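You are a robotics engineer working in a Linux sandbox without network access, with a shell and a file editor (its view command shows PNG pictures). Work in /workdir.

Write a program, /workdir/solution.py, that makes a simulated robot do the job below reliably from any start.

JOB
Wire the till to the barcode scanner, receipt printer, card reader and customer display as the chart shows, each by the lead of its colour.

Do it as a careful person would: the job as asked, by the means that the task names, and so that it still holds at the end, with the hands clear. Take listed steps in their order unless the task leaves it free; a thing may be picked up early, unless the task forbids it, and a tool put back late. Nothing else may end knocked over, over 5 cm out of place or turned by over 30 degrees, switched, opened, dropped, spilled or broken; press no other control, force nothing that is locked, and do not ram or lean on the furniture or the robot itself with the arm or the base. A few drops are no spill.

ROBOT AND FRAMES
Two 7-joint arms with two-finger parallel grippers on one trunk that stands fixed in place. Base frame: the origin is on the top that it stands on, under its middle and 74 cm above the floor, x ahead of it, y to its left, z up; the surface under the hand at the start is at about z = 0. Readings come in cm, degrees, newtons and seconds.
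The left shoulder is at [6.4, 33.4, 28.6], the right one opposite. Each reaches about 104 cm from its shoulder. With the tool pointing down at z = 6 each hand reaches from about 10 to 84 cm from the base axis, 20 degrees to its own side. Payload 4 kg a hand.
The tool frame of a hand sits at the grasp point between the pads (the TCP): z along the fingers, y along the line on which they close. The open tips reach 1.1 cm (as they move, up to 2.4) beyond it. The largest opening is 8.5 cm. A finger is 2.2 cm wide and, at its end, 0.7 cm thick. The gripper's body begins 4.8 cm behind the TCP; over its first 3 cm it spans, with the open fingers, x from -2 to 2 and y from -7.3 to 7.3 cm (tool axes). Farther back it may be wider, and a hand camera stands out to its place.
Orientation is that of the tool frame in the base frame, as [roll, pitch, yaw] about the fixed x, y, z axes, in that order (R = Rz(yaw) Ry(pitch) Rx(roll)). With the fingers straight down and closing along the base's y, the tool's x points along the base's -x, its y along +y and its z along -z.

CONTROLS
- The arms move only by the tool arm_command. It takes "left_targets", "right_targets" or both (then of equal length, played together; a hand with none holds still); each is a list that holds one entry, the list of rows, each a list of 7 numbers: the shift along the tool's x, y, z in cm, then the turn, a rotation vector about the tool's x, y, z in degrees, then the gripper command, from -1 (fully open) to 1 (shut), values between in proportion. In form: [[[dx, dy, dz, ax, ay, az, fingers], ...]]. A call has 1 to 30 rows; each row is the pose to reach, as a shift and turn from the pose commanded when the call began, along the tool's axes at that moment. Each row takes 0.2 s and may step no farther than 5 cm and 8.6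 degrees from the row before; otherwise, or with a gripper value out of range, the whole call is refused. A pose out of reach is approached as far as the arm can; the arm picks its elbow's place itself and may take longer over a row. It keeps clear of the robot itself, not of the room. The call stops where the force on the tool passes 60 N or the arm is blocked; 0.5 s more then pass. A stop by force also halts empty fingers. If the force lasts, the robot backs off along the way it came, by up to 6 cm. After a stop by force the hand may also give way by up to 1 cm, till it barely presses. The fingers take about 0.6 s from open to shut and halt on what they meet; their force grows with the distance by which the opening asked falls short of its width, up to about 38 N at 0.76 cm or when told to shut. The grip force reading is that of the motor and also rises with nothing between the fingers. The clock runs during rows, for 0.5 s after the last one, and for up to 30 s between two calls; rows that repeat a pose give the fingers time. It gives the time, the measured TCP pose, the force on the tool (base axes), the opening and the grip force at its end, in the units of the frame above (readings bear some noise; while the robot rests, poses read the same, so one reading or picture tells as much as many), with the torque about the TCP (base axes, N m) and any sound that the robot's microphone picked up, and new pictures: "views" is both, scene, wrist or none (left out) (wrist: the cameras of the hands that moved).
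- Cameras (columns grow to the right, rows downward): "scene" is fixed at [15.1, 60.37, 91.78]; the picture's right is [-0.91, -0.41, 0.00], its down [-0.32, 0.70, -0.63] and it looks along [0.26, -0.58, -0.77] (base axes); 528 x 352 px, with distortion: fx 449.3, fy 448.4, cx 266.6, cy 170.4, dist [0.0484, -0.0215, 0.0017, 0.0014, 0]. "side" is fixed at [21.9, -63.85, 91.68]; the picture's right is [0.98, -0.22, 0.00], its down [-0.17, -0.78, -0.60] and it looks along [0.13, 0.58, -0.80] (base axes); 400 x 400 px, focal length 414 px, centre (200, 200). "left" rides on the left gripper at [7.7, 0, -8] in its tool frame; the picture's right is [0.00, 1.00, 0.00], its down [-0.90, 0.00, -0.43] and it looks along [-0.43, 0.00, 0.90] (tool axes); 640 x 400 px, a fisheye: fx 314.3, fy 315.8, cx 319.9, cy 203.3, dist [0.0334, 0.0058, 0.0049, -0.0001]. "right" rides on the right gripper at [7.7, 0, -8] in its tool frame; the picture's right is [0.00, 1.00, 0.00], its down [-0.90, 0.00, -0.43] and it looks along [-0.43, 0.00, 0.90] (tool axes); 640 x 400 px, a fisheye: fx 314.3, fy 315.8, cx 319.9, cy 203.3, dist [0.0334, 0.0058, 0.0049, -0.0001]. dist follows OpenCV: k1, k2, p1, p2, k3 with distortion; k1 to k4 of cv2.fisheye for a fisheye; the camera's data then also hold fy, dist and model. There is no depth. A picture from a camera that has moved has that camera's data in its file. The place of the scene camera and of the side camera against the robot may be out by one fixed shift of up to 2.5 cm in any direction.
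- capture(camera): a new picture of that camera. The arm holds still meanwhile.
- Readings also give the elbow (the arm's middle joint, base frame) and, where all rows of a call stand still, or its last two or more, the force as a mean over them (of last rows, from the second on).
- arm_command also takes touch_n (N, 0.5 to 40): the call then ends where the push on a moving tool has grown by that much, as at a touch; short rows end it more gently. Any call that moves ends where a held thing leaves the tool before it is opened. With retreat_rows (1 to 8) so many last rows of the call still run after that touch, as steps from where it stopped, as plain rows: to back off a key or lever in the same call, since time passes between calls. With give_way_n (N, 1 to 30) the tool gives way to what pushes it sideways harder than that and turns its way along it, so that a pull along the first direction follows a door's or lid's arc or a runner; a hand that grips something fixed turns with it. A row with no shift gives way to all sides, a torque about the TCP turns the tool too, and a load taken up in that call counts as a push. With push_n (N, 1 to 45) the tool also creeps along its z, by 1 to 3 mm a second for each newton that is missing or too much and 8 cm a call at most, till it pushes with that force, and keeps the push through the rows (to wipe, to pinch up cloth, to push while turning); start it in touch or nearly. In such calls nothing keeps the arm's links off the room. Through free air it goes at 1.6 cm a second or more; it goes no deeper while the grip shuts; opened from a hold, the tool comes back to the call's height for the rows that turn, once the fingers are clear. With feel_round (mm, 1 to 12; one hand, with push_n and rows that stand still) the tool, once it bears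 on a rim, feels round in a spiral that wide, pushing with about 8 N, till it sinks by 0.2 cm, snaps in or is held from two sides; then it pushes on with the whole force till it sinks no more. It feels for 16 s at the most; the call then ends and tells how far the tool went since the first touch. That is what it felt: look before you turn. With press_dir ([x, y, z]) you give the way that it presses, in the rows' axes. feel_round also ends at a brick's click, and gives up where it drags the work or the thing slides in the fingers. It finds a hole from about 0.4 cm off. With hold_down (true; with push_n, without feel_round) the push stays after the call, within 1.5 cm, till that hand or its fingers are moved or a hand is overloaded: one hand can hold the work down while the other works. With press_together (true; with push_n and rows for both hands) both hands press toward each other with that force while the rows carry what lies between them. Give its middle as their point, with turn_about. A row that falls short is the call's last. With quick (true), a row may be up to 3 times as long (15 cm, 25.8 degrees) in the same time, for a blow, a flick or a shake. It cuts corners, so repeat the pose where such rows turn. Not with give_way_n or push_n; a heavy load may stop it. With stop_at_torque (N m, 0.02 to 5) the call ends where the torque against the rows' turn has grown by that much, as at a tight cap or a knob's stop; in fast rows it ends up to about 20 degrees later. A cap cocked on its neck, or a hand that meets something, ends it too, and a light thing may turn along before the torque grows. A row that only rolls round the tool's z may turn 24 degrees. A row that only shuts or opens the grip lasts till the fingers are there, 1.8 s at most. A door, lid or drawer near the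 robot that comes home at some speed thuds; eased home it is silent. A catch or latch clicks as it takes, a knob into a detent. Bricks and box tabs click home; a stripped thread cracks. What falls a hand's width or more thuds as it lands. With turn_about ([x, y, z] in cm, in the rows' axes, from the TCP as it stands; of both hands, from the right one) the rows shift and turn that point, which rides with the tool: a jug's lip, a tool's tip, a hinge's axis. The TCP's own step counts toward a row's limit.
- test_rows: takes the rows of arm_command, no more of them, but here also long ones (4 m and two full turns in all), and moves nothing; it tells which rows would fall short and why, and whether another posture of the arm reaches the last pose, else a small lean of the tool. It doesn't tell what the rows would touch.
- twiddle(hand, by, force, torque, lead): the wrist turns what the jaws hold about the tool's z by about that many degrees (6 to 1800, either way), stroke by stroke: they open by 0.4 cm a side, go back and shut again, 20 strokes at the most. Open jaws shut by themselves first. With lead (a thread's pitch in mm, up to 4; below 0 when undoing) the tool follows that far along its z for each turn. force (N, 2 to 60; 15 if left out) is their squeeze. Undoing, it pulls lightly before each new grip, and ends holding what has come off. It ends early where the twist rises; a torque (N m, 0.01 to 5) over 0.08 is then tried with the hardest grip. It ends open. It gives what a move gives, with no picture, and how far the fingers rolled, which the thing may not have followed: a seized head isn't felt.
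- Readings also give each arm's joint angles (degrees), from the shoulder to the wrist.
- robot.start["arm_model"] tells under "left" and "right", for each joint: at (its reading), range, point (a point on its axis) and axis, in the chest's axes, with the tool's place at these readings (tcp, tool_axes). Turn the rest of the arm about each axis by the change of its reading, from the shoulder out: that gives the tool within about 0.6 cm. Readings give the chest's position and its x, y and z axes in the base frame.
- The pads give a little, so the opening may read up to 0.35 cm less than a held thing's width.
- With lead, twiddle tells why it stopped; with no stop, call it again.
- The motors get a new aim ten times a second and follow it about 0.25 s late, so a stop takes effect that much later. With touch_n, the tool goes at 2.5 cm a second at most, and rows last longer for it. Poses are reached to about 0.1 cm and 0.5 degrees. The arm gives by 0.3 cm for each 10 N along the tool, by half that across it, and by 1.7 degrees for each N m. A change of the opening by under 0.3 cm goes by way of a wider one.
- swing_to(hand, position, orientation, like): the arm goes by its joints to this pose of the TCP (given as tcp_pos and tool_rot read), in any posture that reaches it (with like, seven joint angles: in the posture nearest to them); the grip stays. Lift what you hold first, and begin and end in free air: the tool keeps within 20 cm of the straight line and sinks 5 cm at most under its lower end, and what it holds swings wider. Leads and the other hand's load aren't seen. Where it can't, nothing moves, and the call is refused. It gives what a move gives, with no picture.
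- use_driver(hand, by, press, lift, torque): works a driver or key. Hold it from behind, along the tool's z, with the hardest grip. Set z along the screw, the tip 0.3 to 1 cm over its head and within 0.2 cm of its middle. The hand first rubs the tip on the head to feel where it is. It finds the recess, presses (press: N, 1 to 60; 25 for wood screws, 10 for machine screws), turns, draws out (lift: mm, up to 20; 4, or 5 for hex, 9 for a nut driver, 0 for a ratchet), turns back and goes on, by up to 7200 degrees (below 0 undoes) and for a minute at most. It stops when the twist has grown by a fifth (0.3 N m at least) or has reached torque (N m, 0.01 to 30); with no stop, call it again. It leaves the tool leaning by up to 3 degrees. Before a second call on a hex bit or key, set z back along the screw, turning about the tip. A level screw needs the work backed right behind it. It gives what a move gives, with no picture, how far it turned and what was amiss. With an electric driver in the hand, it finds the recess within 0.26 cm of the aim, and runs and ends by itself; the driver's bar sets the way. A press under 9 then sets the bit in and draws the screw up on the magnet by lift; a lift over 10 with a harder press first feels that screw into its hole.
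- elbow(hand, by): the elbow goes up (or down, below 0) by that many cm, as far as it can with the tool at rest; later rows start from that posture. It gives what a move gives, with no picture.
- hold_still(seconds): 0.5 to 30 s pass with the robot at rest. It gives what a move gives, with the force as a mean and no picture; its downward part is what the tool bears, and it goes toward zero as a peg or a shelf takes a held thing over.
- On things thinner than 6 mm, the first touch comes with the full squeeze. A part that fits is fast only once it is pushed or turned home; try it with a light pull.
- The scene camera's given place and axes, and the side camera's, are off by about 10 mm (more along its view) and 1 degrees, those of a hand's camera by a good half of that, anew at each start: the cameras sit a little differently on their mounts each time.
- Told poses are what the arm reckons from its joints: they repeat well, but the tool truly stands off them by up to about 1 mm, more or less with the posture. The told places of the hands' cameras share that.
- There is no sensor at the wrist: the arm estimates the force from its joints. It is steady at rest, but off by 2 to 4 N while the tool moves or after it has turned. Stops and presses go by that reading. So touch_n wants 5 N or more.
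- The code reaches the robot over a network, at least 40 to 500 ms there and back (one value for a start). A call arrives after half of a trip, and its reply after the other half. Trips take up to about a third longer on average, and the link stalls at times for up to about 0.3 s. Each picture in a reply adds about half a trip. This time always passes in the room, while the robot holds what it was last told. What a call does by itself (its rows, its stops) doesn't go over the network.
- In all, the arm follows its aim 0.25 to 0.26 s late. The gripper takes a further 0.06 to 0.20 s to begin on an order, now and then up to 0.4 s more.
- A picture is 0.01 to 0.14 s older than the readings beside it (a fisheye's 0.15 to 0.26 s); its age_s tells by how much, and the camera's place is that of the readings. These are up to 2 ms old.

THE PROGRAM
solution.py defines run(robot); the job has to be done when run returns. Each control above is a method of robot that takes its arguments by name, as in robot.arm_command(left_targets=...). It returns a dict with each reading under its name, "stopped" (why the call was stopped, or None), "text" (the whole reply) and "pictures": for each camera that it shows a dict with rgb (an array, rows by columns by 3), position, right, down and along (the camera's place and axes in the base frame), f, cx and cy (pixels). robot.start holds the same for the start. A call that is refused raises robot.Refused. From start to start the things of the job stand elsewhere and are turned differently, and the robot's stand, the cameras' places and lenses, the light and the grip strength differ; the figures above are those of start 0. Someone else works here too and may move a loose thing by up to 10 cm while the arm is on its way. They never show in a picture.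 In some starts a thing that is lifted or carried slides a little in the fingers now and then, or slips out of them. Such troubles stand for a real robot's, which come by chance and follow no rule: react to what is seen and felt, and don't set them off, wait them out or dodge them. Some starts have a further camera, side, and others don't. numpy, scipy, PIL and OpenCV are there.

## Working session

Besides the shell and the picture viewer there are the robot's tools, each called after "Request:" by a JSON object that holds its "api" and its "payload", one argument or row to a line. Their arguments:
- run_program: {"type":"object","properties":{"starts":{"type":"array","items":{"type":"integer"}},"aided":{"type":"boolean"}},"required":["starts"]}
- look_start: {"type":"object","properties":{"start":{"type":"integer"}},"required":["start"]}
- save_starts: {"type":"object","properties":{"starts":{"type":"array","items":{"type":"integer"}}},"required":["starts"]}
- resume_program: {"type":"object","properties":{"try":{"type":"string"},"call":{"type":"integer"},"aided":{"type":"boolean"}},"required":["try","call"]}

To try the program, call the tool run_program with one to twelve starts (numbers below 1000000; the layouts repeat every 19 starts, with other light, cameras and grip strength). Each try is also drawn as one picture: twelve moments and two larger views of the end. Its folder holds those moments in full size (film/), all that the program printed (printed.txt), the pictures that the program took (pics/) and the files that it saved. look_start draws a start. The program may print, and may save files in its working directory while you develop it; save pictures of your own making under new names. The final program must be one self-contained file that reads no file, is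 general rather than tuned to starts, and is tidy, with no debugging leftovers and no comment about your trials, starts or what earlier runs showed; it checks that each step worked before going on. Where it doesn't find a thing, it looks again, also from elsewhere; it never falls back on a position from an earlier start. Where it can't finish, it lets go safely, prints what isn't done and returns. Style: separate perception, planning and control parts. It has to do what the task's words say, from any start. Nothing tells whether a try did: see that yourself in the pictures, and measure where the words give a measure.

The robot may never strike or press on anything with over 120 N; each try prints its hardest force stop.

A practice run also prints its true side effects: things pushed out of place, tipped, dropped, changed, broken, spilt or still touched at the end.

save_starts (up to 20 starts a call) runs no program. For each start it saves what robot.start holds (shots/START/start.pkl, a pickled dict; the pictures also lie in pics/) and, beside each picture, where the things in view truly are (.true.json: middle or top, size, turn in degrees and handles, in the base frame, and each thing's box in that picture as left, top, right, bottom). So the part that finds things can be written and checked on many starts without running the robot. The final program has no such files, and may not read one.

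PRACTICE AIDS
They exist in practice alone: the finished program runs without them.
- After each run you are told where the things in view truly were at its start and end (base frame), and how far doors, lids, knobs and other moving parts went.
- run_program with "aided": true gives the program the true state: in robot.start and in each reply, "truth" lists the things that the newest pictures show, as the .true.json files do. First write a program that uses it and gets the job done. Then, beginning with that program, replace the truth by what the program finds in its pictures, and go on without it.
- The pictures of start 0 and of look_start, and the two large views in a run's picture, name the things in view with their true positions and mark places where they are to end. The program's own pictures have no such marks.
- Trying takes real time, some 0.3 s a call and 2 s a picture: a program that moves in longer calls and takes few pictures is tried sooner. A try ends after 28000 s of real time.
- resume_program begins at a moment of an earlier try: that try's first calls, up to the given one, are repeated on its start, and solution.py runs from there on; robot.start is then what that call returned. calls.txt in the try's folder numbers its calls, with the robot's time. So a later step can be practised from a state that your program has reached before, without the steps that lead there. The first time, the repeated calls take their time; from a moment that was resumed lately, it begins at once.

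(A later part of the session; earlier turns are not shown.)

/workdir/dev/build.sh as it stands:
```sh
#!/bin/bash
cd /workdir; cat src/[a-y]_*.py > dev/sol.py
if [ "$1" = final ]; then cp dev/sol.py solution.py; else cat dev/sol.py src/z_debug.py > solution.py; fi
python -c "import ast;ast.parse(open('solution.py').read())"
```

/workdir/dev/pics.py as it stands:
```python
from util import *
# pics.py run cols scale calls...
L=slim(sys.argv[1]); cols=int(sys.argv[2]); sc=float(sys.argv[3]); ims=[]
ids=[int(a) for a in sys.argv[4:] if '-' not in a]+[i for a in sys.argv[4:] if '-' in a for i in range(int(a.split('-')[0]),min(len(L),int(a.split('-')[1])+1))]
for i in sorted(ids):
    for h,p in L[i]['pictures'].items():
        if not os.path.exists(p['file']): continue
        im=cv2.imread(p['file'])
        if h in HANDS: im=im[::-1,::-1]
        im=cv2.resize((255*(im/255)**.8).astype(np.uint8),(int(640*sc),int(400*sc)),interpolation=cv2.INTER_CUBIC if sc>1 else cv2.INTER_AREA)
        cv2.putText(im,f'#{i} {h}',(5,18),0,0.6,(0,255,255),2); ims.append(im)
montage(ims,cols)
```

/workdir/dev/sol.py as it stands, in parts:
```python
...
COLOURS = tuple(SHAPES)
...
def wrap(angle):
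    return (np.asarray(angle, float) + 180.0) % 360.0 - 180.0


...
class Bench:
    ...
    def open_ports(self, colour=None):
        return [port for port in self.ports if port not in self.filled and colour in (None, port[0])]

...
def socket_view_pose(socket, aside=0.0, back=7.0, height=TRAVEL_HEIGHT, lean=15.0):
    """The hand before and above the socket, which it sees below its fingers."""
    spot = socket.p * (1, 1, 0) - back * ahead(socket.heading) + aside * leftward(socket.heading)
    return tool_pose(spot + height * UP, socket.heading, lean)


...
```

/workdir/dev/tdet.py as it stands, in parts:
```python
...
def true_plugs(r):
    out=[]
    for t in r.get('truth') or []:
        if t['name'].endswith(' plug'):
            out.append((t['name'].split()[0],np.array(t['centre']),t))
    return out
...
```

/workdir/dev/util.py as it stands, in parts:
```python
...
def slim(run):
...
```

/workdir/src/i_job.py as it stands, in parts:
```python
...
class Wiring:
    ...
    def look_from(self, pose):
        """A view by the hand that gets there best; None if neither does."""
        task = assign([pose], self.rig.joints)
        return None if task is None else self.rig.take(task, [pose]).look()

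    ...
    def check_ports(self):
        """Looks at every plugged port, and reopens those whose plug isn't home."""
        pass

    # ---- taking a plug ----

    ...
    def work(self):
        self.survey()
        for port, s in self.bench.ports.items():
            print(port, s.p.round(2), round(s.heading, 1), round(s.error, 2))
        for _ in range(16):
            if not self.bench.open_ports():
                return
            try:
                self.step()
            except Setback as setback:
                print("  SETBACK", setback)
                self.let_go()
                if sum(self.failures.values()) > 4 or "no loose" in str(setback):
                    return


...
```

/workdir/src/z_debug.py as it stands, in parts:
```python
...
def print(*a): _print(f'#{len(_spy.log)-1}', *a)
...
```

View /tmp/a.png

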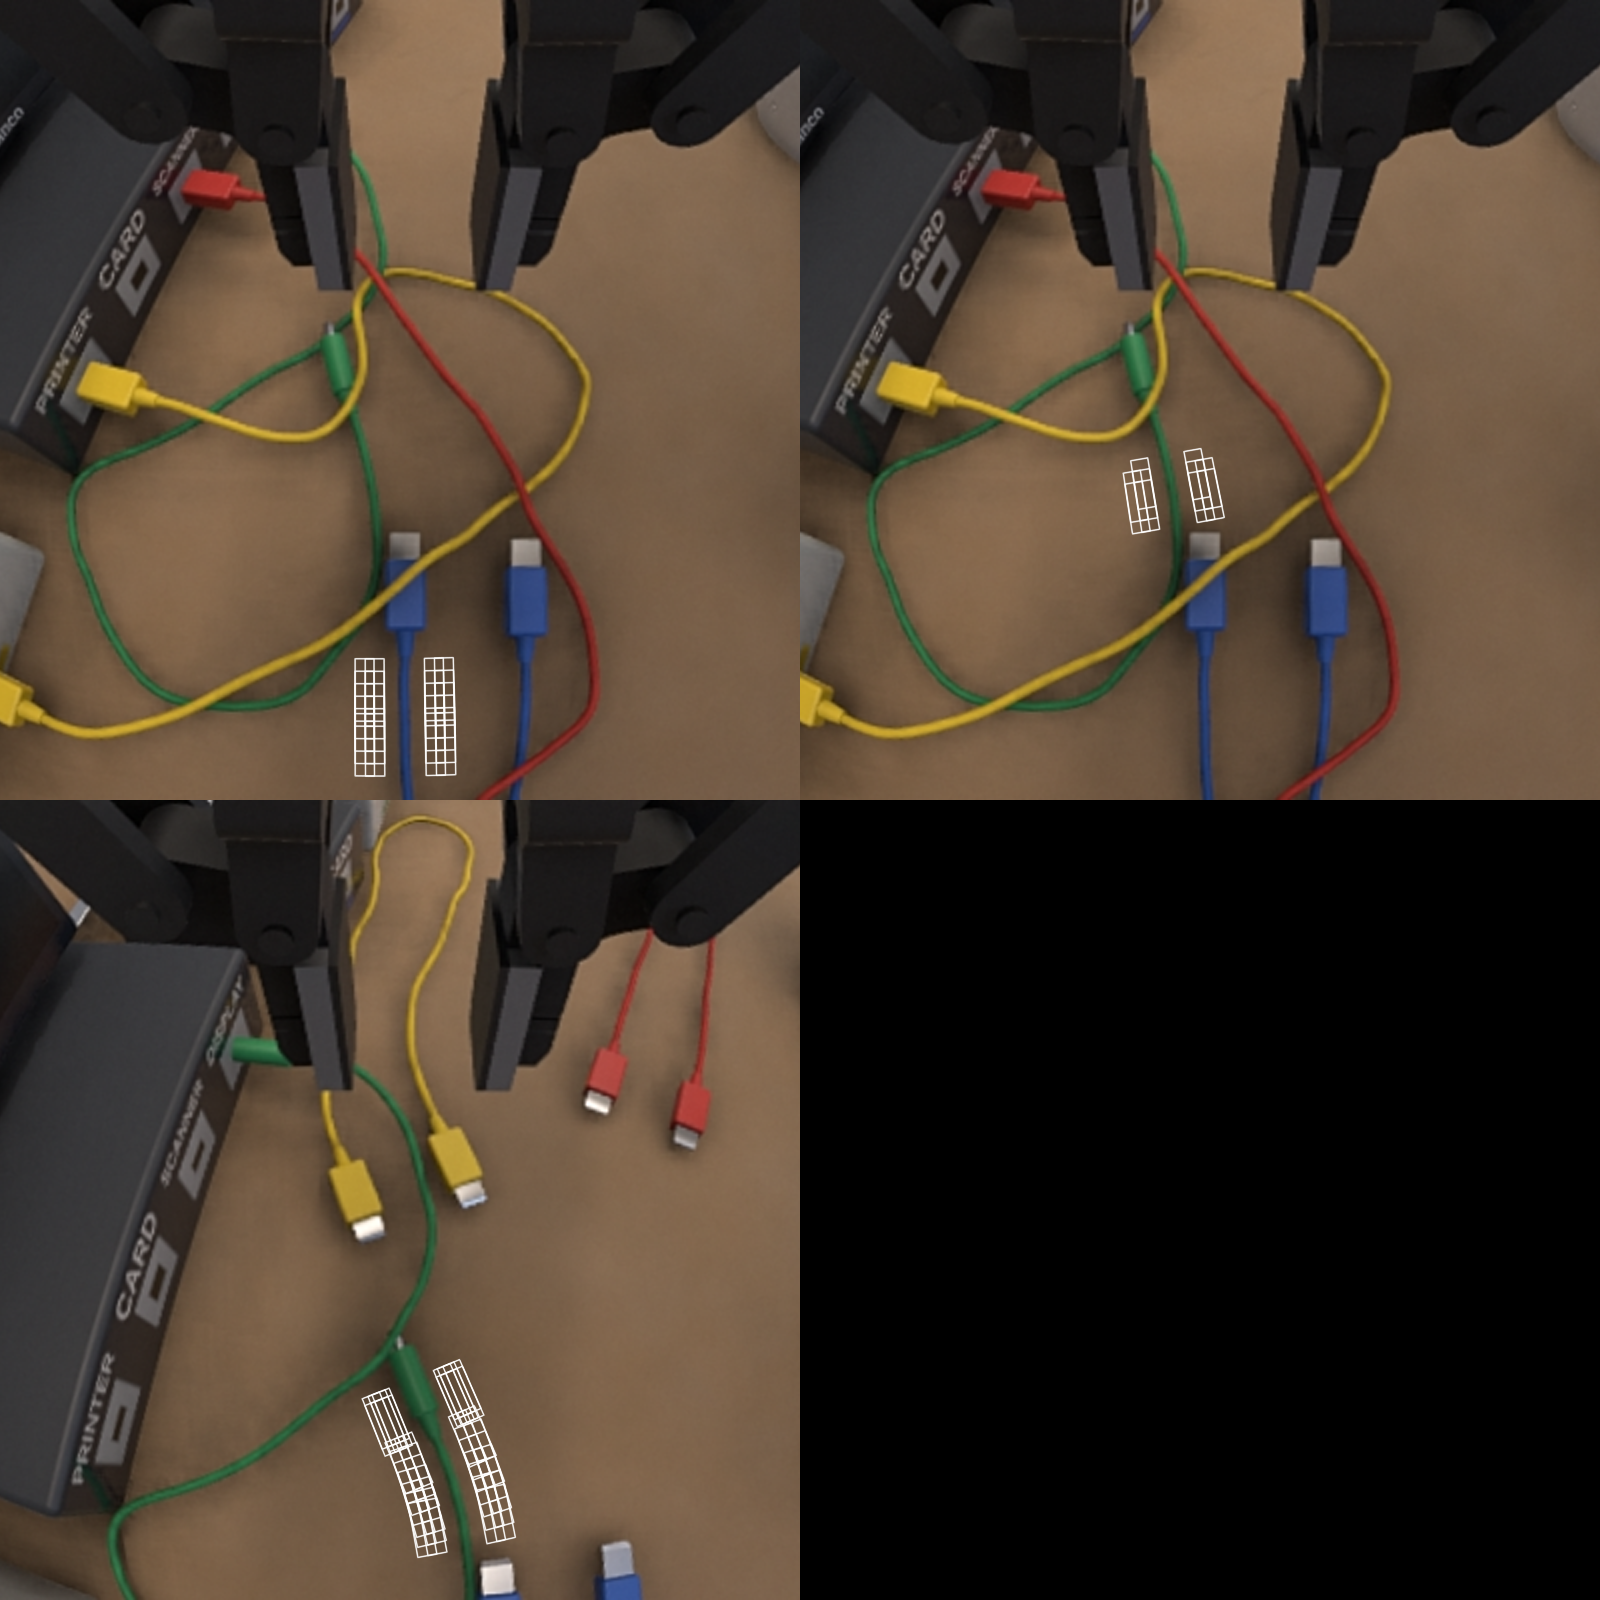

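```bash
cd /workdir; python - <<'E'
s=open('src/i_job.py').read()
s=s.replace('''        """Looks at every plugged port, and reopens those whose plug isn't home."""
        pass
''','''        """Looks at every plugged port, and reopens those whose plug isn't home."""
        for port in sorted(self.bench.filled, key=lambda port: self.bench.ports[port].p[1]):
            self.look_from(socket_view_pose(self.bench.ports[port], 0.0, -3.0 + 9.0, 22.0, -10.0))
''')
s=s.replace('''            if not self.bench.open_ports():
                return
            try:''','''            if not self.bench.open_ports():
                return self.check_ports()
            try:''')
open('src/i_job.py','w').write(s)
E
dev/build.sh
```

```text
(no output)
```

Request:
{"api": "run_program", "payload": {
  "starts": [12,2,5],
  "aided": true
}}

```text
start 12: the program ran to its end; ended at 669 s after 278 calls; force stops 0; side effects: none; picture: runs/008_start12/film.png
truly, at the start (base frame, cm): red lead middle [26.0, -14.8, 0.3]; red plug middle [27.3, 1.9, 0.6], turned 4.0 degrees; red plug middle [22.5, 1.6, 0.6], turned 4.0 degrees; yellow lead middle [37.7, -15.8, 0.3]; yellow plug middle [40.5, 0.8, 0.6], turned -9.0 degrees; yellow plug middle [35.8, 0.8, 0.6], turned -1.0 degrees; blue lead middle [34.8, 25.4, 0.3]; blue plug middle [28.3, 9.7, 0.7], turned 149.0 degrees; blue plug middle [24.2, 12.2, 0.7], turned 149.0 degrees; green lead middle [31.4, 39.7, 0.3]; green plug middle [39.0, 24.6, 0.7], turned -158.0 degrees; green plug middle [34.1, 23.1, 0.6], turned -163.0 degrees; receipt printer middle [49.5, 32.5, 4.7], turned -90.0 degrees; barcode scanner middle [47.3, 45.0, 6.6], turned -90.0 degrees; card reader middle [47.3, -10.6, 4.0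], turned -84.0 degrees; till middle [49.5, 10.0, 9.7], turned -90.0 degrees
truly, at the end (base frame, cm): red lead middle [28.2, 24.9, 1.0]; red plug middle [41.6, 7.1, 2.8], turned -90.0 degrees; red plug middle [41.6, 45.1, 2.8], turned -90.0 degrees; yellow lead middle [25.2, 25.4, 1.2]; yellow plug middle [41.6, 18.8, 2.7], turned -90.0 degrees; yellow plug middle [41.5, 32.5, 2.8], turned -90.0 degrees; blue lead middle [31.2, 5.3, 1.2]; blue plug middle [41.8, 12.9, 2.8], turned -90.0 degrees; blue plug middle [41.1, -11.2, 2.8], turned -85.0 degrees; green lead middle [27.0, 30.6, 0.3]; green plug middle [27.6, 14.0, 0.7], turned -173.0 degrees; green plug middle [26.4, 14.0, 0.9], turned -173.0 degrees; card reader middle [48.9, -10.5, 4.0], turned -85.0 degrees; till middle [49.5, 10.0, 9.7], turned -90.0 degrees; customer display middle [49.5, -24.5, 7.3], turned -90.0 degrees; receipt printer middle [49.5, 32.5, 4.7], turned -90.0 degrees
  76., 113.]))
#136   shift [-5.9  0.2 -0.6  0.   0.  -9. ] 1.6 0.12 [27.9 19.   0. ] [24.4 22.6  2.4] right
#140   width 0.23
#147 ('yellow', 'till') [29.5 19.7  0.6] -27 ('right', 0.7, array([ 55.,  43., -14.,  68.,  10.,  70.,  84.]))
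#151   lie [-0.24 -0.02  0.5  -2.28 -6.07 -0.46] 0.91 0.94 crowd 0.0 3.3 [-1.3   0.   -0.55]
#158   sight [42.84 18.72  2.8 ] -0.0 (array([42.93, 18.71,  2.81]), -1.0, np.float64(0.07))
#161   line up [ 0.13 -0.02 -0.    0.    0.    0.  ]
#164   push [-0.7   0.15 -0.15 -0.4   1.3   0.24] [-20.1, -5.4, 2.8] 
      #165 arm_command snap None
#165   push [ 0.09  0.03 -0.37 -0.41  1.8   0.34] [-19.3, -5.0, -1.0] snap
#169 ('green', 'till') [39.  24.6  0.6] -70 ('right', 2.7, array([ 51.,  52., -18.,  49.,  14.,  80.,  45.]))
#171   shift [-5.  -0.1 -0.6  0.   0.   3. ] 2.4 0.05 [37.3 29.4  0. ] [31.9 32.5  2.4] left
#179   width 0.21
      #182 arm_command None stopped in row 5 (left hand): the force on the tool changed by as much as was asked; the commanded pose now lies on the row's line, as far along as the tool got
#186 ('blue', 'till') [28.9 10.5  0.7] -121 ('right', 3.9, array([ 56.,  27., -10.,  97.,   5.,  57.,  -9.]))
#189   shift [-3.  -0.  -0.7  0.   0.   3. ] 2.4 0.12 [28.3 14.7  0. ] [27.  19.6  2.4] right
#193   width 0.61
#200 ('blue', 'till') [29.  10.7  0.7] -122 ('right', 2.1, array([ 49.,  28., -20.,  96.,  11.,  58., -15.]))
#204   lie [-0.03  0.    0.06  0.44 -1.24  0.06] 0.97 0.97 crowd 0.0 3.2 [-0.35  0.   -0.7 ]
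#211   sight [42.85 12.9   2.79] -0.0 (array([42.93, 12.91,  2.79]), -0.6, np.float64(0.07))
#214   line up [ 0.15  0.   -0.    0.    0.    0.  ]
      #217 arm_command snap None
#217   push [-0.14  0.02 -0.02 -0.5   1.3   0.34] [-19.6, -3.2, 2.9] snap
#221 ('blue', 'device') [26.5 15.6  0.7] -107 ('right', 4.5, array([ 50.,  33., -26.,  89.,  16.,  62.,  -8.]))
#225   lie [ 0.   -0.    0.01 -0.37  1.91 -0.04] 0.97 0.97 crowd 0.05 3.2 [-0.7  0.  -0.7]
#232   sight [ 40.56 -11.28   2.8 ] 5.8 (array([ 40.62, -11.28,   2.78]), 5.3, np.float64(0.07))
#235   line up [ 0.09 -0.02 -0.    0.    0.   -0.  ]
      #238 arm_command snap None
#238   push [1.49 0.04 0.01 0.2  0.3  0.01] [-5.2, -0.3, 1.8] snap
#242 ('green', 'till') [35.6 26.9  0.6] -66 ('left', 10.2, array([ -33.,   23.,  -66.,  119., -154.,  -54.,   19.]))
#248   SETBACK the green plug isn't where it was
#278   SETBACK no loose plug is in sight
#278 open: [('green', 'till'), ('green', 'device')]
wall 1517 cpu 72 sim 668.7 calls 279 pics 72

start 2: the program ran to its end; ended at 708 s after 263 calls; force stops 0; side effects: none; picture: runs/008_start2/film.png
truly, at the start (base frame, cm): red lead middle [22.3, 12.1, 0.3]; red plug middle [34.0, 24.6, 0.6], turned -17.0 degrees; red plug middle [29.4, 26.0, 0.6], turned -17.0 degrees; yellow lead middle [20.2, -3.8, 0.3]; yellow plug middle [32.9, 7.8, 0.6], turned -23.0 degrees; yellow plug middle [28.5, 9.6, 0.6], turned -23.0 degrees; blue lead middle [52.1, 50.2, 0.3]; blue plug middle [47.5, 33.9, 0.7], turned 157.0 degrees; blue plug middle [43.1, 35.7, 0.7], turned 158.0 degrees; green lead middle [48.4, 38.0, 0.3]; green plug middle [45.5, 21.3, 0.6], turned 163.0 degrees; green plug middle [40.9, 22.9, 0.6], turned 162.0 degrees; till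 middle [48.5, 9.1, 9.7], turned -136.0 degrees; card reader middle [34.3, -7.4, 4.0], turned -135.0 degrees; customer display middle [24.7, -17.0, 7.3], turned -135.0 degrees; receipt printer middle [65.1, 23.3, 4.7], turned -135.0 degrees
truly, at the end (base frame, cm): red lead middle [46.2, 33.4, 2.1]; red plug middle [68.3, 37.7, 2.8], turned -134.0 degrees; red plug middle [40.9, 12.4, 2.8], turned -135.0 degrees; yellow lead middle [46.0, 38.7, 1.3]; yellow plug middle [48.9, 20.7, 2.8], turned -134.0 degrees; yellow plug middle [59.5, 28.9, 2.8], turned -135.0 degrees; blue lead middle [52.9, 49.8, 0.3]; blue plug middle [47.6, 34.3, 0.7], turned 140.0 degrees; blue plug middle [42.8, 35.7, 0.7], turned 165.0 degrees; green lead middle [40.1, 28.3, 0.9]; green plug middle [43.7, 20.3, 0.6], turned 139.0 degrees; green plug middle [36.9, 8.2, 2.8], turned -135.0 degrees; receipt printer middle [65.1, 23.3, 4.7], turned -135.0 degrees; till middle [48.6, 8.9, 9.7], turned -134.0 degrees; till roll middle [29.0, -43.1, 3.3], turned -110.0 degrees; barcode scanner middle [74.0, 32.1, 6.6], turned -135.0 degrees
74 ('left', 8.0, array([-15.,   9., -27., 124.,   6.,  48.,  91.]))
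#138   shift [ -5.9   0.4  -0.6   0.    0.  -15. ] 1.6 0.12 [31.8 19.1  0. ] [27.1 17.3  2.4] left
#142   width 0.28
      #145 arm_command None stopped in row 6 (left hand): the force on the tool changed by as much as was asked; the commanded pose now lies on the row's line, as far along as the tool got
#149 ('red', 'till') [31.5 21.6  0.6] 63 ('left', 5.0, array([ 16.,   7.,  -0., 126.,   0.,  47., 101.]))
#151   shift [-3.4  0.1 -0.6  0.   0.  -3. ] 2.4 0.12 [28.1 20.6  0. ] [23.3 19.   2.4] right
#158   width 0.24
#165 ('red', 'till') [26.1 21.   0.6] 37 ('right', 1.6, array([ 57.,  49., -26.,  59.,  20.,  76., 138.]))
#169   lie [-0.06 -0.01  0.14 -0.14 -2.16 -0.15] 0.94 0.94 crowd 0.0 3.3 [-0.35  0.   -0.55]
#176   sight [41.61 11.83  2.81] -45.5 (array([41.7 , 11.85,  2.82]), -43.0, np.float64(0.07))
#179   line up [ 0.28 -0.02 -0.    0.    0.    0.  ]
      #182 arm_command snap None
#182   push [-0.09 -0.06  0.05 -0.01  1.3   0.67] [-12.9, 14.3, -2.2] snap
#186 ('red', 'device') [32.9 21.7  0.6] 73 ('left', 14.4, array([ -45.,   21.,  -76.,  125., -154.,  -53., -119.]))
#193   shift [ -4.8   0.5  -0.6   0.    0.  -21. ] 1.6 0.02 [30.9 17.   0. ] [26.1 15.8  2.4] right
#200   width 0.28
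#207 ('red', 'device') [30.3 17.9  0.6] 44 ('left', 9.2, array([ -35.,   25.,  -79.,  123., -150.,  -55., -105.]))
#216   lie [-0.07  0.    0.19  0.53 -1.4   0.07] 0.9 0.9 crowd 0.07 3.3 [-0.35  0.   -0.55]
#224   sight [67.3  38.33  2.81] -44.7 (array([67.28, 38.39,  2.81]), -44.2, np.float64(0.07))
#227   line up [ 0.09  0.04 -0.    0.    0.   -0.  ]
      #230 arm_command snap None
#230   push [ 2.28  0.21 -0.05 -0.1   0.7   0.14] [-8.6, 4.9, 1.3] snap
#234 ('blue', 'till') [47.1 34.1  0.7] -116 ('left', 5.4, array([ -38.,   31.,  -60.,  107., -149.,  -60.,   81.]))
#237   shift [ 1.8  0.  -0.7  0.   0.  -0. ] 2.5 0.0 [46.5 32.5  0. ] [45.7 28.5  2.5] left
#241   width 1.59
      #244 arm_command None stopped in row 4 (left hand): the force on the tool changed by as much as was asked; the commanded pose now lies on the row's line, as far along as the tool got
#250 ('blue', 'till') [46.1 30.3  0.7] -109 ('left', 4.9, array([ -32.,   31.,  -60.,  107., -149.,  -60.,   68.]))
#252   shift [-5.5 -0.  -0.7  0.   0.  -0. ] 2.4 0.7 [48.1 35.8  0. ] [51.3 38.9  2.4] left
#256   width 0.32
#263 open: [('blue', 'till'), ('blue', 'device'), ('green', 'device')]
wall 1436 cpu 102 sim 707.4 calls 264 pics 62

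start 5: the program ran to its end; ended at 1316 s after 533 calls; force stops 0; side effects: none; picture: runs/008_start5/film.png
truly, at the start (base frame, cm): red lead middle [30.0, -11.6, 0.3]; red plug middle [24.9, 4.4, 0.6], turned 26.0 degrees; red plug middle [20.5, 2.3, 0.6], turned 26.0 degrees; yellow lead middle [37.5, -12.4, 0.4]; yellow plug middle [37.1, 4.7, 0.6], turned 31.0 degrees; yellow plug middle [33.0, 2.3, 0.6], turned 31.0 degrees; blue lead middle [30.8, 44.9, 0.3]; blue plug middle [35.6, 28.6, 0.7], turned -172.0 degrees; blue plug middle [30.8, 27.9, 0.7], turned -172.0 degrees; green lead middle [34.9, 34.2, 0.3]; green plug middle [36.9, 19.5, 0.6], turned -152.0 degrees; green plug middle [32.7, 17.2, 0.6], turned -152.0 degrees; card reader middle [46.6, -12.0, 4.0], turned -96.0 degrees; barcode scanner middle [46.5, 45.2, 6.6], turned -92.0 degrees; receipt printer middle [49.5, 32.5, 4.7], turned -90.0 degrees; customer display middle [48.0, -24.2, 7.3], turned -89.0 degrees
truly, at the end (base frame, cm): red lead middle [18.0, 32.2, 0.8]; red plug middle [17.4, 8.0, 0.6], turned -134.0 degrees; red plug middle [39.8, 45.5, 2.9], turned -91.0 degrees; yellow lead middle [30.3, 16.4, 1.6]; yellow plug middle [41.7, 18.7, 2.8], turned -90.0 degrees; yellow plug middle [41.6, 32.5, 2.8], turned -89.0 degrees; blue lead middle [28.3, 6.7, 1.2]; blue plug middle [41.9, 12.9, 2.8], turned -90.0 degrees; blue plug middle [41.5, -11.5, 2.8], turned -96.0 degrees; green lead middle [31.9, -4.2, 1.2]; green plug middle [41.6, -24.2, 2.8], turned -90.0 degrees; green plug middle [41.7, 1.3, 2.8], turned -90.0 degrees; barcode scanner middle [47.8, 45.2, 6.6], turned -92.0 degrees; receipt printer middle [49.6, 32.5, 4.7], turned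 -90.0 degrees; customer display middle [49.6, -24.2, 7.3], turned -90.0 degrees; card reader middle [49.2, -12.3, 4.0], turned -95.0 degrees
34] [-20.5, -1.3, 8.5] snap
#320 ('blue', 'device') [30.4 24.6  0.7] -29 ('right', 5.1, array([61., 49., -6., 55.,  5., 77., 84.]))
#330   lie [-0.02  0.04  0.08  4.4   3.64  0.72] 0.83 0.84 crowd 0.07 3.2 [-1.3  0.  -0.7]
#338   sight [ 39.87 -11.22   2.8 ] -5.3 (array([ 39.85, -11.21,   2.81]), -5.0, np.float64(0.07))
#341   line up [ 0.17 -0.06 -0.    0.    0.   -0.  ]
#344   push [ 1.92 -0.08 -0.08 -0.1   0.2  -0.26] [-5.1, 1.1, 2.6] 
      #345 arm_command snap None
#345   push [ 2.62 -0.12 -0.12 -0.3   1.1   0.04] [-19.6, 1.4, 7.0] snap
#374 ('red', 'till') [21.6  3.1  0.5] 139 ('left', 7.2, array([ 18.,  15., -57., 123.,  16.,  50., -43.]))
#379   SETBACK the red plug isn't where it was
#404 ('red', 'device') [21.4  3.   0.5] 146 None
#406   shift [ -3.3   0.5  -0.5   0.    0.  -27. ] 1.6 0.07 [23.8  0.7  0. ] [20.9 -1.9  2.4] left
#410   width 0.66
      #413 arm_command None stopped in row 6 (left hand): the force on the tool changed by as much as was asked; the commanded pose now lies on the row's line, as far along as the tool got
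#417 ('red', 'device') [20.9  3.4  0.6] 101 None
#419   shift [-6.4  0.  -0.6  0.   0.   0. ] 1.6 0.58 [22.1 -2.8  0. ] [29.9 10.1  2.4] left
      #424 arm_command None stopped in row 10 (left hand): the force on the tool changed by as much as was asked; the commanded pose now lies on the row's line, as far along as the tool got
#424   SETBACK the left hand was held up on its way
#425 ('red', 'till') [23.   0.8  0.6] 50 ('left', 2.5, array([ 43.,  16., -16., 115.,   6.,  50.,  68.]))
#427   shift [-6.6 -1.5 -0.6  0.   0.  36. ] 1.6 0.1 [20.2 -4.9  0. ] [23.  -9.   2.4] left
#431   width 0.23
#465 ('red', 'till') [22.  -1.8  0.6] 91 ('left', 4.8, array([ 49.,  15., -17., 116.,   6.,  50.,  21.]))
#471   SETBACK the red plug isn't where it was
#496 ('red', 'device') [20.3  1.1  0.5] 99 None
#498   shift [ 1.2  0.  -0.5  0.   0.   0. ] 2.6 0.0 [20.3  2.3  0. ] [26.1 11.9  2.5] left
#502   width 1.68
#509 ('red', 'device') [25.8 10.8  0.6] 76 ('left', 12.0, array([ 12.,   7., -33., 127.,   5.,  47.,  56.]))
#513   lie [-0.02  0.01  0.05  1.32  1.58  0.17] 0.95 0.95 crowd 0.0 3.3 [-0.35 -0.   -0.55]
#523   sight [39.77 45.48  2.8 ] -1.6 (array([39.83, 45.44,  2.78]), -1.6, np.float64(0.08))
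#526   line up [ 0.   -0.01 -0.    0.    0.   -0.  ]
      #529 arm_command snap None
#529   push [ 1.41  0.08  0.06 -0.2   0.6  -0.08] [-5.6, -1.3, 4.1] snap
#533 open: [('red', 'till')]
wall 2579 cpu 144 sim 1315.6 calls 534 pics 147
```

```bash
ls /workdir/runs
```

```text
002_start0
003_start0
004_start0
005_start0
006_start0
007_start0
008_start12
008_start2
008_start5
```

```bash
cd /workdir; sed -i 's/d=glob.glob(f.runs\/{int(run):03d}_\*.)\[0\]/n,_,s=str(run).partition("s"); d=glob.glob(f"runs\/{int(n):03d}_start{s or chr(42)}")[0]/' dev/util.py; grep -n "glob.glob" dev/util.py; cut -c1-210 runs/008_start12/printed.txt | grep -v "arm_command snap"
```

```text
26:    n,_,s=str(run).partition("s"); d=glob.glob(f"runs/{int(n):03d}_start{s or chr(42)}")[0]
27:    L=pickle.load(open(d+'/slim.pkl','rb')); files=sorted(glob.glob(d+'/pics/*.png'))
#9 row view [34. 56. 18.] 8 True
#12 row view [ 32. -37.  18.] 8 True
#18 row view [32. 25. 18.] 8 True
#18 ('red', 'till') [42.83  7.13  2.81] -0.0 0.08
#18 ('red', 'device') [40.62 45.04  2.8 ] -0.2 0.06
#18 ('yellow', 'till') [42.84 18.72  2.8 ] -0.0 0.07
#18 ('yellow', 'device') [42.81 32.51  2.8 ] 0.9 0.07
#18 ('blue', 'till') [42.85 12.9   2.79] -0.0 0.07
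#18 ('blue', 'device') [ 40.56 -11.28   2.8 ] 5.8 0.09
#18 ('green', 'till') [42.84  1.34  2.8 ] -0.0 0.09
#18 ('green', 'device') [ 42.8  -24.51   2.79] -0.3 0.07
#18 ('red', 'till') [27.2  1.9  0.6] 94 ('left', 4.0, array([ 38.,  15., -17., 116.,   6.,  50.,  28.]))
#26   lie [-0.08  0.    0.19  0.65 -1.93  0.09] 0.95 0.95 crowd 0.0 3.3 [-0.35  0.   -0.55]
#33   sight [42.83  7.13  2.81] -0.0 (array([42.84,  7.09,  2.8 ]), 0.2, np.float64(0.07))
#36   line up [ 0.04 -0.03 -0.    0.    0.    0.  ]
#39   push [-0.02 -0.04  0.01  0.11  1.2  -0.57] [-20.8, 2.6, 6.7] snap
#43 ('red', 'device') [22.   2.   0.6] 75 ('left', 12.9, array([ 41.,  12., -20., 120.,   6.,  49.,  41.]))
#47   lie [-0.09  0.    0.24  1.28 -0.88  0.19] 0.95 0.95 crowd 0.0 3.3 [-0.35  0.   -0.55]
#52   SETBACK the left arm has no way to carry this
#57 ('red', 'device') [21.6  2.4  0.5] 81 ('left', 12.8, array([ 40.,  11., -22., 121.,   6.,  48.,  33.]))
#61   lie [-0.09 -0.    0.23  0.33 -0.81  0.05] 0.95 0.95 crowd 0.0 3.3 [-0.35  0.   -0.55]
#70   sight [40.62 45.04  2.8 ] -0.2 (array([40.66, 45.07,  2.81]), -0.2, np.float64(0.07))
#73   line up [ 0.04 -0.01 -0.    0.    0.    0.  ]
#76   push [ 1.39  0.04 -0.02 -0.1   0.1   0.2 ] [-7.7, 0.3, 2.6] 
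#77   push [ 2.22  0.04 -0.02 -0.1   0.9   0.  ] [-20.1, -1.2, 6.1] snap
#81 ('yellow', 'device') [35.7  0.9  0.6] 89 ('left', 10.2, array([ 60.,  23.,  23., 104., -11.,  54.,  59.]))
#87   lie [-0.1  -0.    0.24  0.01 -2.18 -0.06] 0.93 0.94 crowd 0.0 3.3 [-0.35  0.   -0.55]
#95   sight [42.81 32.51  2.8 ] 0.9 (array([42.82, 32.51,  2.8 ]), 0.1, np.float64(0.06))
#98   line up [ 0.07 -0.01 -0.    0.    0.   -0.  ]
#101   push [-0.09  0.01  0.    0.1   0.9  -0.39] [-19.2, 0.5, 5.6] snap
#105 ('yellow', 'till') [40.6  2.2  0.6] -13 ('right', 2.5, array([ 32.,  35., -16.,  83.,  10.,  63., 117.]))
#113   lie [-0.03 -0.    0.07 -0.46 -1.04 -0.06] 0.95 0.95 crowd 0.0 3.3 [-1.   -0.   -0.55]
#120   sight [42.84 18.72  2.8 ] -0.0 (array([42.82, 18.65,  2.81]), 0.8, np.float64(0.07))
#123   line up [ 0.11 -0.05 -0.    0.    0.    0.  ]
#126   push [-0.79  0.22 -0.21 -0.31  1.5   0.74] [-20.1, -4.5, 2.5] 
#127   push [-0.76  0.29 -0.35 -0.22  1.7   1.04] [-20.3, -1.8, 0.7] 
#129   SETBACK no snap
      #130 arm_command None stopped in row 3 (right hand): the force on the tool changed by as much as was asked; the commanded pose now lies on the row's line, as far along as the tool got
#134 ('yellow', 'till') [33.9 19.   0.6] 0 ('right', 1.4, array([ 50.,  48., -19.,  59.,  15.,  76., 113.]))
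#136   shift [-5.9  0.2 -0.6  0.   0.  -9. ] 1.6 0.12 [27.9 19.   0. ] [24.4 22.6  2.4] right
#140   width 0.23
#147 ('yellow', 'till') [29.5 19.7  0.6] -27 ('right', 0.7, array([ 55.,  43., -14.,  68.,  10.,  70.,  84.]))
#151   lie [-0.24 -0.02  0.5  -2.28 -6.07 -0.46] 0.91 0.94 crowd 0.0 3.3 [-1.3   0.   -0.55]
#158   sight [42.84 18.72  2.8 ] -0.0 (array([42.93, 18.71,  2.81]), -1.0, np.float64(0.07))
#161   line up [ 0.13 -0.02 -0.    0.    0.    0.  ]
#164   push [-0.7   0.15 -0.15 -0.4   1.3   0.24] [-20.1, -5.4, 2.8] 
#165   push [ 0.09  0.03 -0.37 -0.41  1.8   0.34] [-19.3, -5.0, -1.0] snap
#169 ('green', 'till') [39.  24.6  0.6] -70 ('right', 2.7, array([ 51.,  52., -18.,  49.,  14.,  80.,  45.]))
#171   shift [-5.  -0.1 -0.6  0.   0.   3. ] 2.4 0.05 [37.3 29.4  0. ] [31.9 32.5  2.4] left
#179   width 0.21
      #182 arm_command None stopped in row 5 (left hand): the force on the tool changed by as much as was asked; the commanded pose now lies on the row's line, as far along as the tool got
#186 ('blue', 'till') [28.9 10.5  0.7] -121 ('right', 3.9, array([ 56.,  27., -10.,  97.,   5.,  57.,  -9.]))
#189   shift [-3.  -0.  -0.7  0.   0.   3. ] 2.4 0.12 [28.3 14.7  0. ] [27.  19.6  2.4] right
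#193   width 0.61
#200 ('blue', 'till') [29.  10.7  0.7] -122 ('right', 2.1, array([ 49.,  28., -20.,  96.,  11.,  58., -15.]))
#204   lie [-0.03  0.    0.06  0.44 -1.24  0.06] 0.97 0.97 crowd 0.0 3.2 [-0.35  0.   -0.7 ]
#211   sight [42.85 12.9   2.79] -0.0 (array([42.93, 12.91,  2.79]), -0.6, np.float64(0.07))
#214   line up [ 0.15  0.   -0.    0.    0.    0.  ]
#217   push [-0.14  0.02 -0.02 -0.5   1.3   0.34] [-19.6, -3.2, 2.9] snap
#221 ('blue', 'device') [26.5 15.6  0.7] -107 ('right', 4.5, array([ 50.,  33., -26.,  89.,  16.,  62.,  -8.]))
#225   lie [ 0.   -0.    0.01 -0.37  1.91 -0.04] 0.97 0.97 crowd 0.05 3.2 [-0.7  0.  -0.7]
#232   sight [ 40.56 -11.28   2.8 ] 5.8 (array([ 40.62, -11.28,   2.78]), 5.3, np.float64(0.07))
#235   line up [ 0.09 -0.02 -0.    0.    0.   -0.  ]
#238   push [1.49 0.04 0.01 0.2  0.3  0.01] [-5.2, -0.3, 1.8] snap
#242 ('green', 'till') [35.6 26.9  0.6] -66 ('left', 10.2, array([ -33.,   23.,  -66.,  119., -154.,  -54.,   19.]))
#248   SETBACK the green plug isn't where it was
#278   SETBACK no loose plug is in sight
#278 open: [('green', 'till'), ('green', 'device')]
wall 1517 cpu 72 sim 668.7 calls 279 pics 72
```

View /workdir/runs/008_start12/film.png

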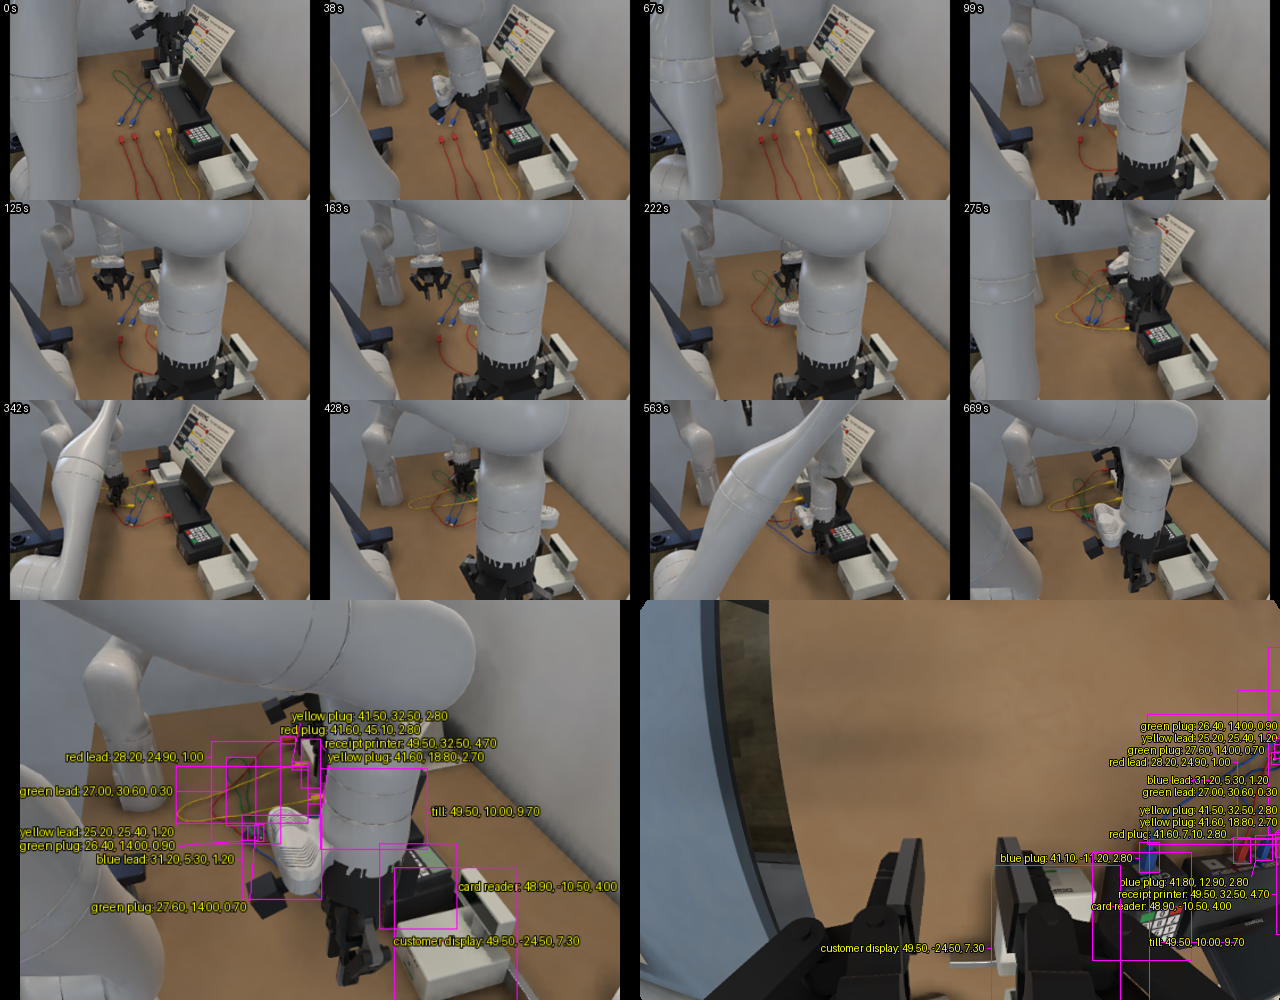

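```bash
cd /workdir; python dev/pics.py 8s12 3 0.83 105-202; cat > dev/track.py <<'E'
from util import *
from tdet import true_plugs
L=slim(sys.argv[1]); last={}
for i,r in enumerate(L):
    T=true_plugs(r)
    for c in COLOURS:
        P=[(p,t) for cc,p,t in T if cc==c]
        new=[(p,t) for p,t in P if all(np.linalg.norm(p-q)>0.6 for q in last.get(c,[]))]
        if new:
            h=[h for h in r['pictures']]
            print(i,c,[(p.tolist(),round(float(wrap(t['yaw']+90))),t['tilt']) for p,t in new],h)
            last[c]=(last.get(c,[])+[p for p,t in new])
E
python dev/track.py 8s12
```

```text
0 red [([27.3, 1.9, 0.6], 94, 90), ([22.5, 1.6, 0.6], 94, 90)] ['scene', 'right', 'left', 'side']
0 yellow [([40.5, 0.8, 0.6], 81, 90), ([35.8, 0.8, 0.6], 89, 90)] ['scene', 'right', 'left', 'side']
0 blue [([28.3, 9.7, 0.7], -121, 90), ([24.2, 12.2, 0.7], -121, 90)] ['scene', 'right', 'left', 'side']
0 green [([39.0, 24.6, 0.7], -68, 88), ([34.1, 23.1, 0.6], -73, 91)] ['scene', 'right', 'left', 'side']
31 red [([27.1, 1.9, 10.0], 94, 90)] []
32 red [([36.7, 10.2, 16.2], 1, 105)] []
34 red [([38.1, 7.1, 7.8], 0, 90)] []
35 red [([39.1, 7.1, 2.8], 0, 90)] []
37 red [([40.4, 7.1, 2.9], 1, 91)] []
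39 red [([41.6, 7.1, 2.8], 0, 89)] []
52 red [([22.2, 2.0, 10.0], 74, 90)] []
54 red [([21.8, 2.4, 0.6], 81, 90)] []
66 red [([21.7, 2.4, 10.1], 82, 90)] []
67 red [([24.9, 14.0, 11.6], 62, 94)] []
68 red [([28.2, 25.5, 13.2], 41, 98)] []
69 red [([34.5, 48.1, 16.2], 1, 105)] []
69 blue [([29.3, 10.1, 0.7], -141, 90), ([27.0, 12.0, 0.9], -124, 96)] []
71 red [([35.9, 45.1, 7.8], 0, 90)] []
72 red [([37.0, 44.9, 2.8], 0, 91)] []
74 red [([38.1, 45.0, 2.8], 0, 90)] []
75 red [([38.7, 45.1, 2.8], 0, 90)] []
76 red [([40.8, 45.1, 2.8], 0, 90)] []
77 red [([41.6, 45.1, 2.8], 0, 89)] []
92 yellow [([35.7, 0.8, 10.0], 89, 90)] []
93 yellow [([40.7, 2.1, 0.6], 27, 90), ([36.5, 24.0, 14.1], 31, 100)] []
94 yellow [([36.7, 35.4, 16.2], 1, 105)] []
96 yellow [([38.0, 32.5, 7.8], 1, 90)] []
97 yellow [([39.2, 32.3, 2.8], 1, 93)] []
99 yellow [([40.4, 32.5, 2.7], 1, 93)] []
101 yellow [([41.6, 32.5, 2.7], 0, 92)] []
118 yellow [([40.6, 2.3, 9.9], -10, 104)] []
119 yellow [([37.4, 21.8, 16.2], 1, 119)] []
121 yellow [([38.1, 18.7, 7.7], 0, 104)] []
122 yellow [([39.2, 18.7, 2.7], 0, 104)] []
124 yellow [([40.4, 18.7, 2.7], 0, 104)] []
127 yellow [([40.9, 19.0, 2.4], 1, 105)] []
129 yellow [([33.7, 18.8, 2.4], 0, 103)] []
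130 yellow [([33.7, 18.9, 0.9], 0, 103)] []
141 yellow [([30.7, 18.7, 1.0], -8, 76)] []
142 yellow [([29.4, 19.8, 1.5], -28, 72)] []
143 yellow [([29.5, 19.7, 0.9], -30, 93)] []
156 yellow [([29.5, 19.7, 10.5], -27, 97)] []
157 yellow [([37.4, 21.7, 16.8], 0, 112)] []
165 yellow [([41.6, 18.7, 2.6], 0, 95)] []
180 green [([38.0, 27.5, 1.3], -69, 79)] []
181 green [([35.4, 29.0, 2.3], -44, 79)] []
182 green [([35.3, 28.9, 0.8], -45, 84)] []
183 green [([35.4, 28.1, 0.6], -52, 89)] []
194 blue [([28.8, 10.5, 0.7], -122, 90), ([27.9, 14.5, 1.9], -119, 92)] []
195 blue [([26.8, 16.3, 2.9], -96, 92)] []
195 green [([35.7, 27.1, 0.6], -63, 90), ([33.5, 24.0, 0.6], -69, 90)] []
196 blue [([26.8, 16.1, 0.8], -93, 92)] []
209 blue [([28.8, 10.3, 10.2], -122, 90)] []
210 blue [([37.0, 16.0, 16.5], 0, 108), ([26.5, 15.5, 0.7], -107, 90)] []
212 blue [([38.3, 12.9, 7.9], 0, 93)] []
213 blue [([39.2, 12.9, 2.7], 0, 93)] []
215 blue [([40.4, 12.9, 2.8], 0, 93)] []
217 blue [([41.8, 12.9, 2.8], 0, 91)] []
230 blue [([26.5, 15.5, 10.2], -107, 90)] []
230 green [([32.9, 25.0, 0.7], -68, 85)] []
231 blue [([34.8, -8.8, 16.5], 5, 104)] []
231 green [([27.6, 14.1, 0.7], -83, 88), ([26.4, 14.1, 0.8], -83, 90)] []
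233 blue [([36.2, -11.8, 7.8], 5, 90)] []
234 blue [([36.9, -11.7, 2.9], 5, 90)] []
236 blue [([38.2, -11.5, 2.8], 5, 90)] []
238 blue [([41.1, -11.2, 2.8], 5, 89)] []
```

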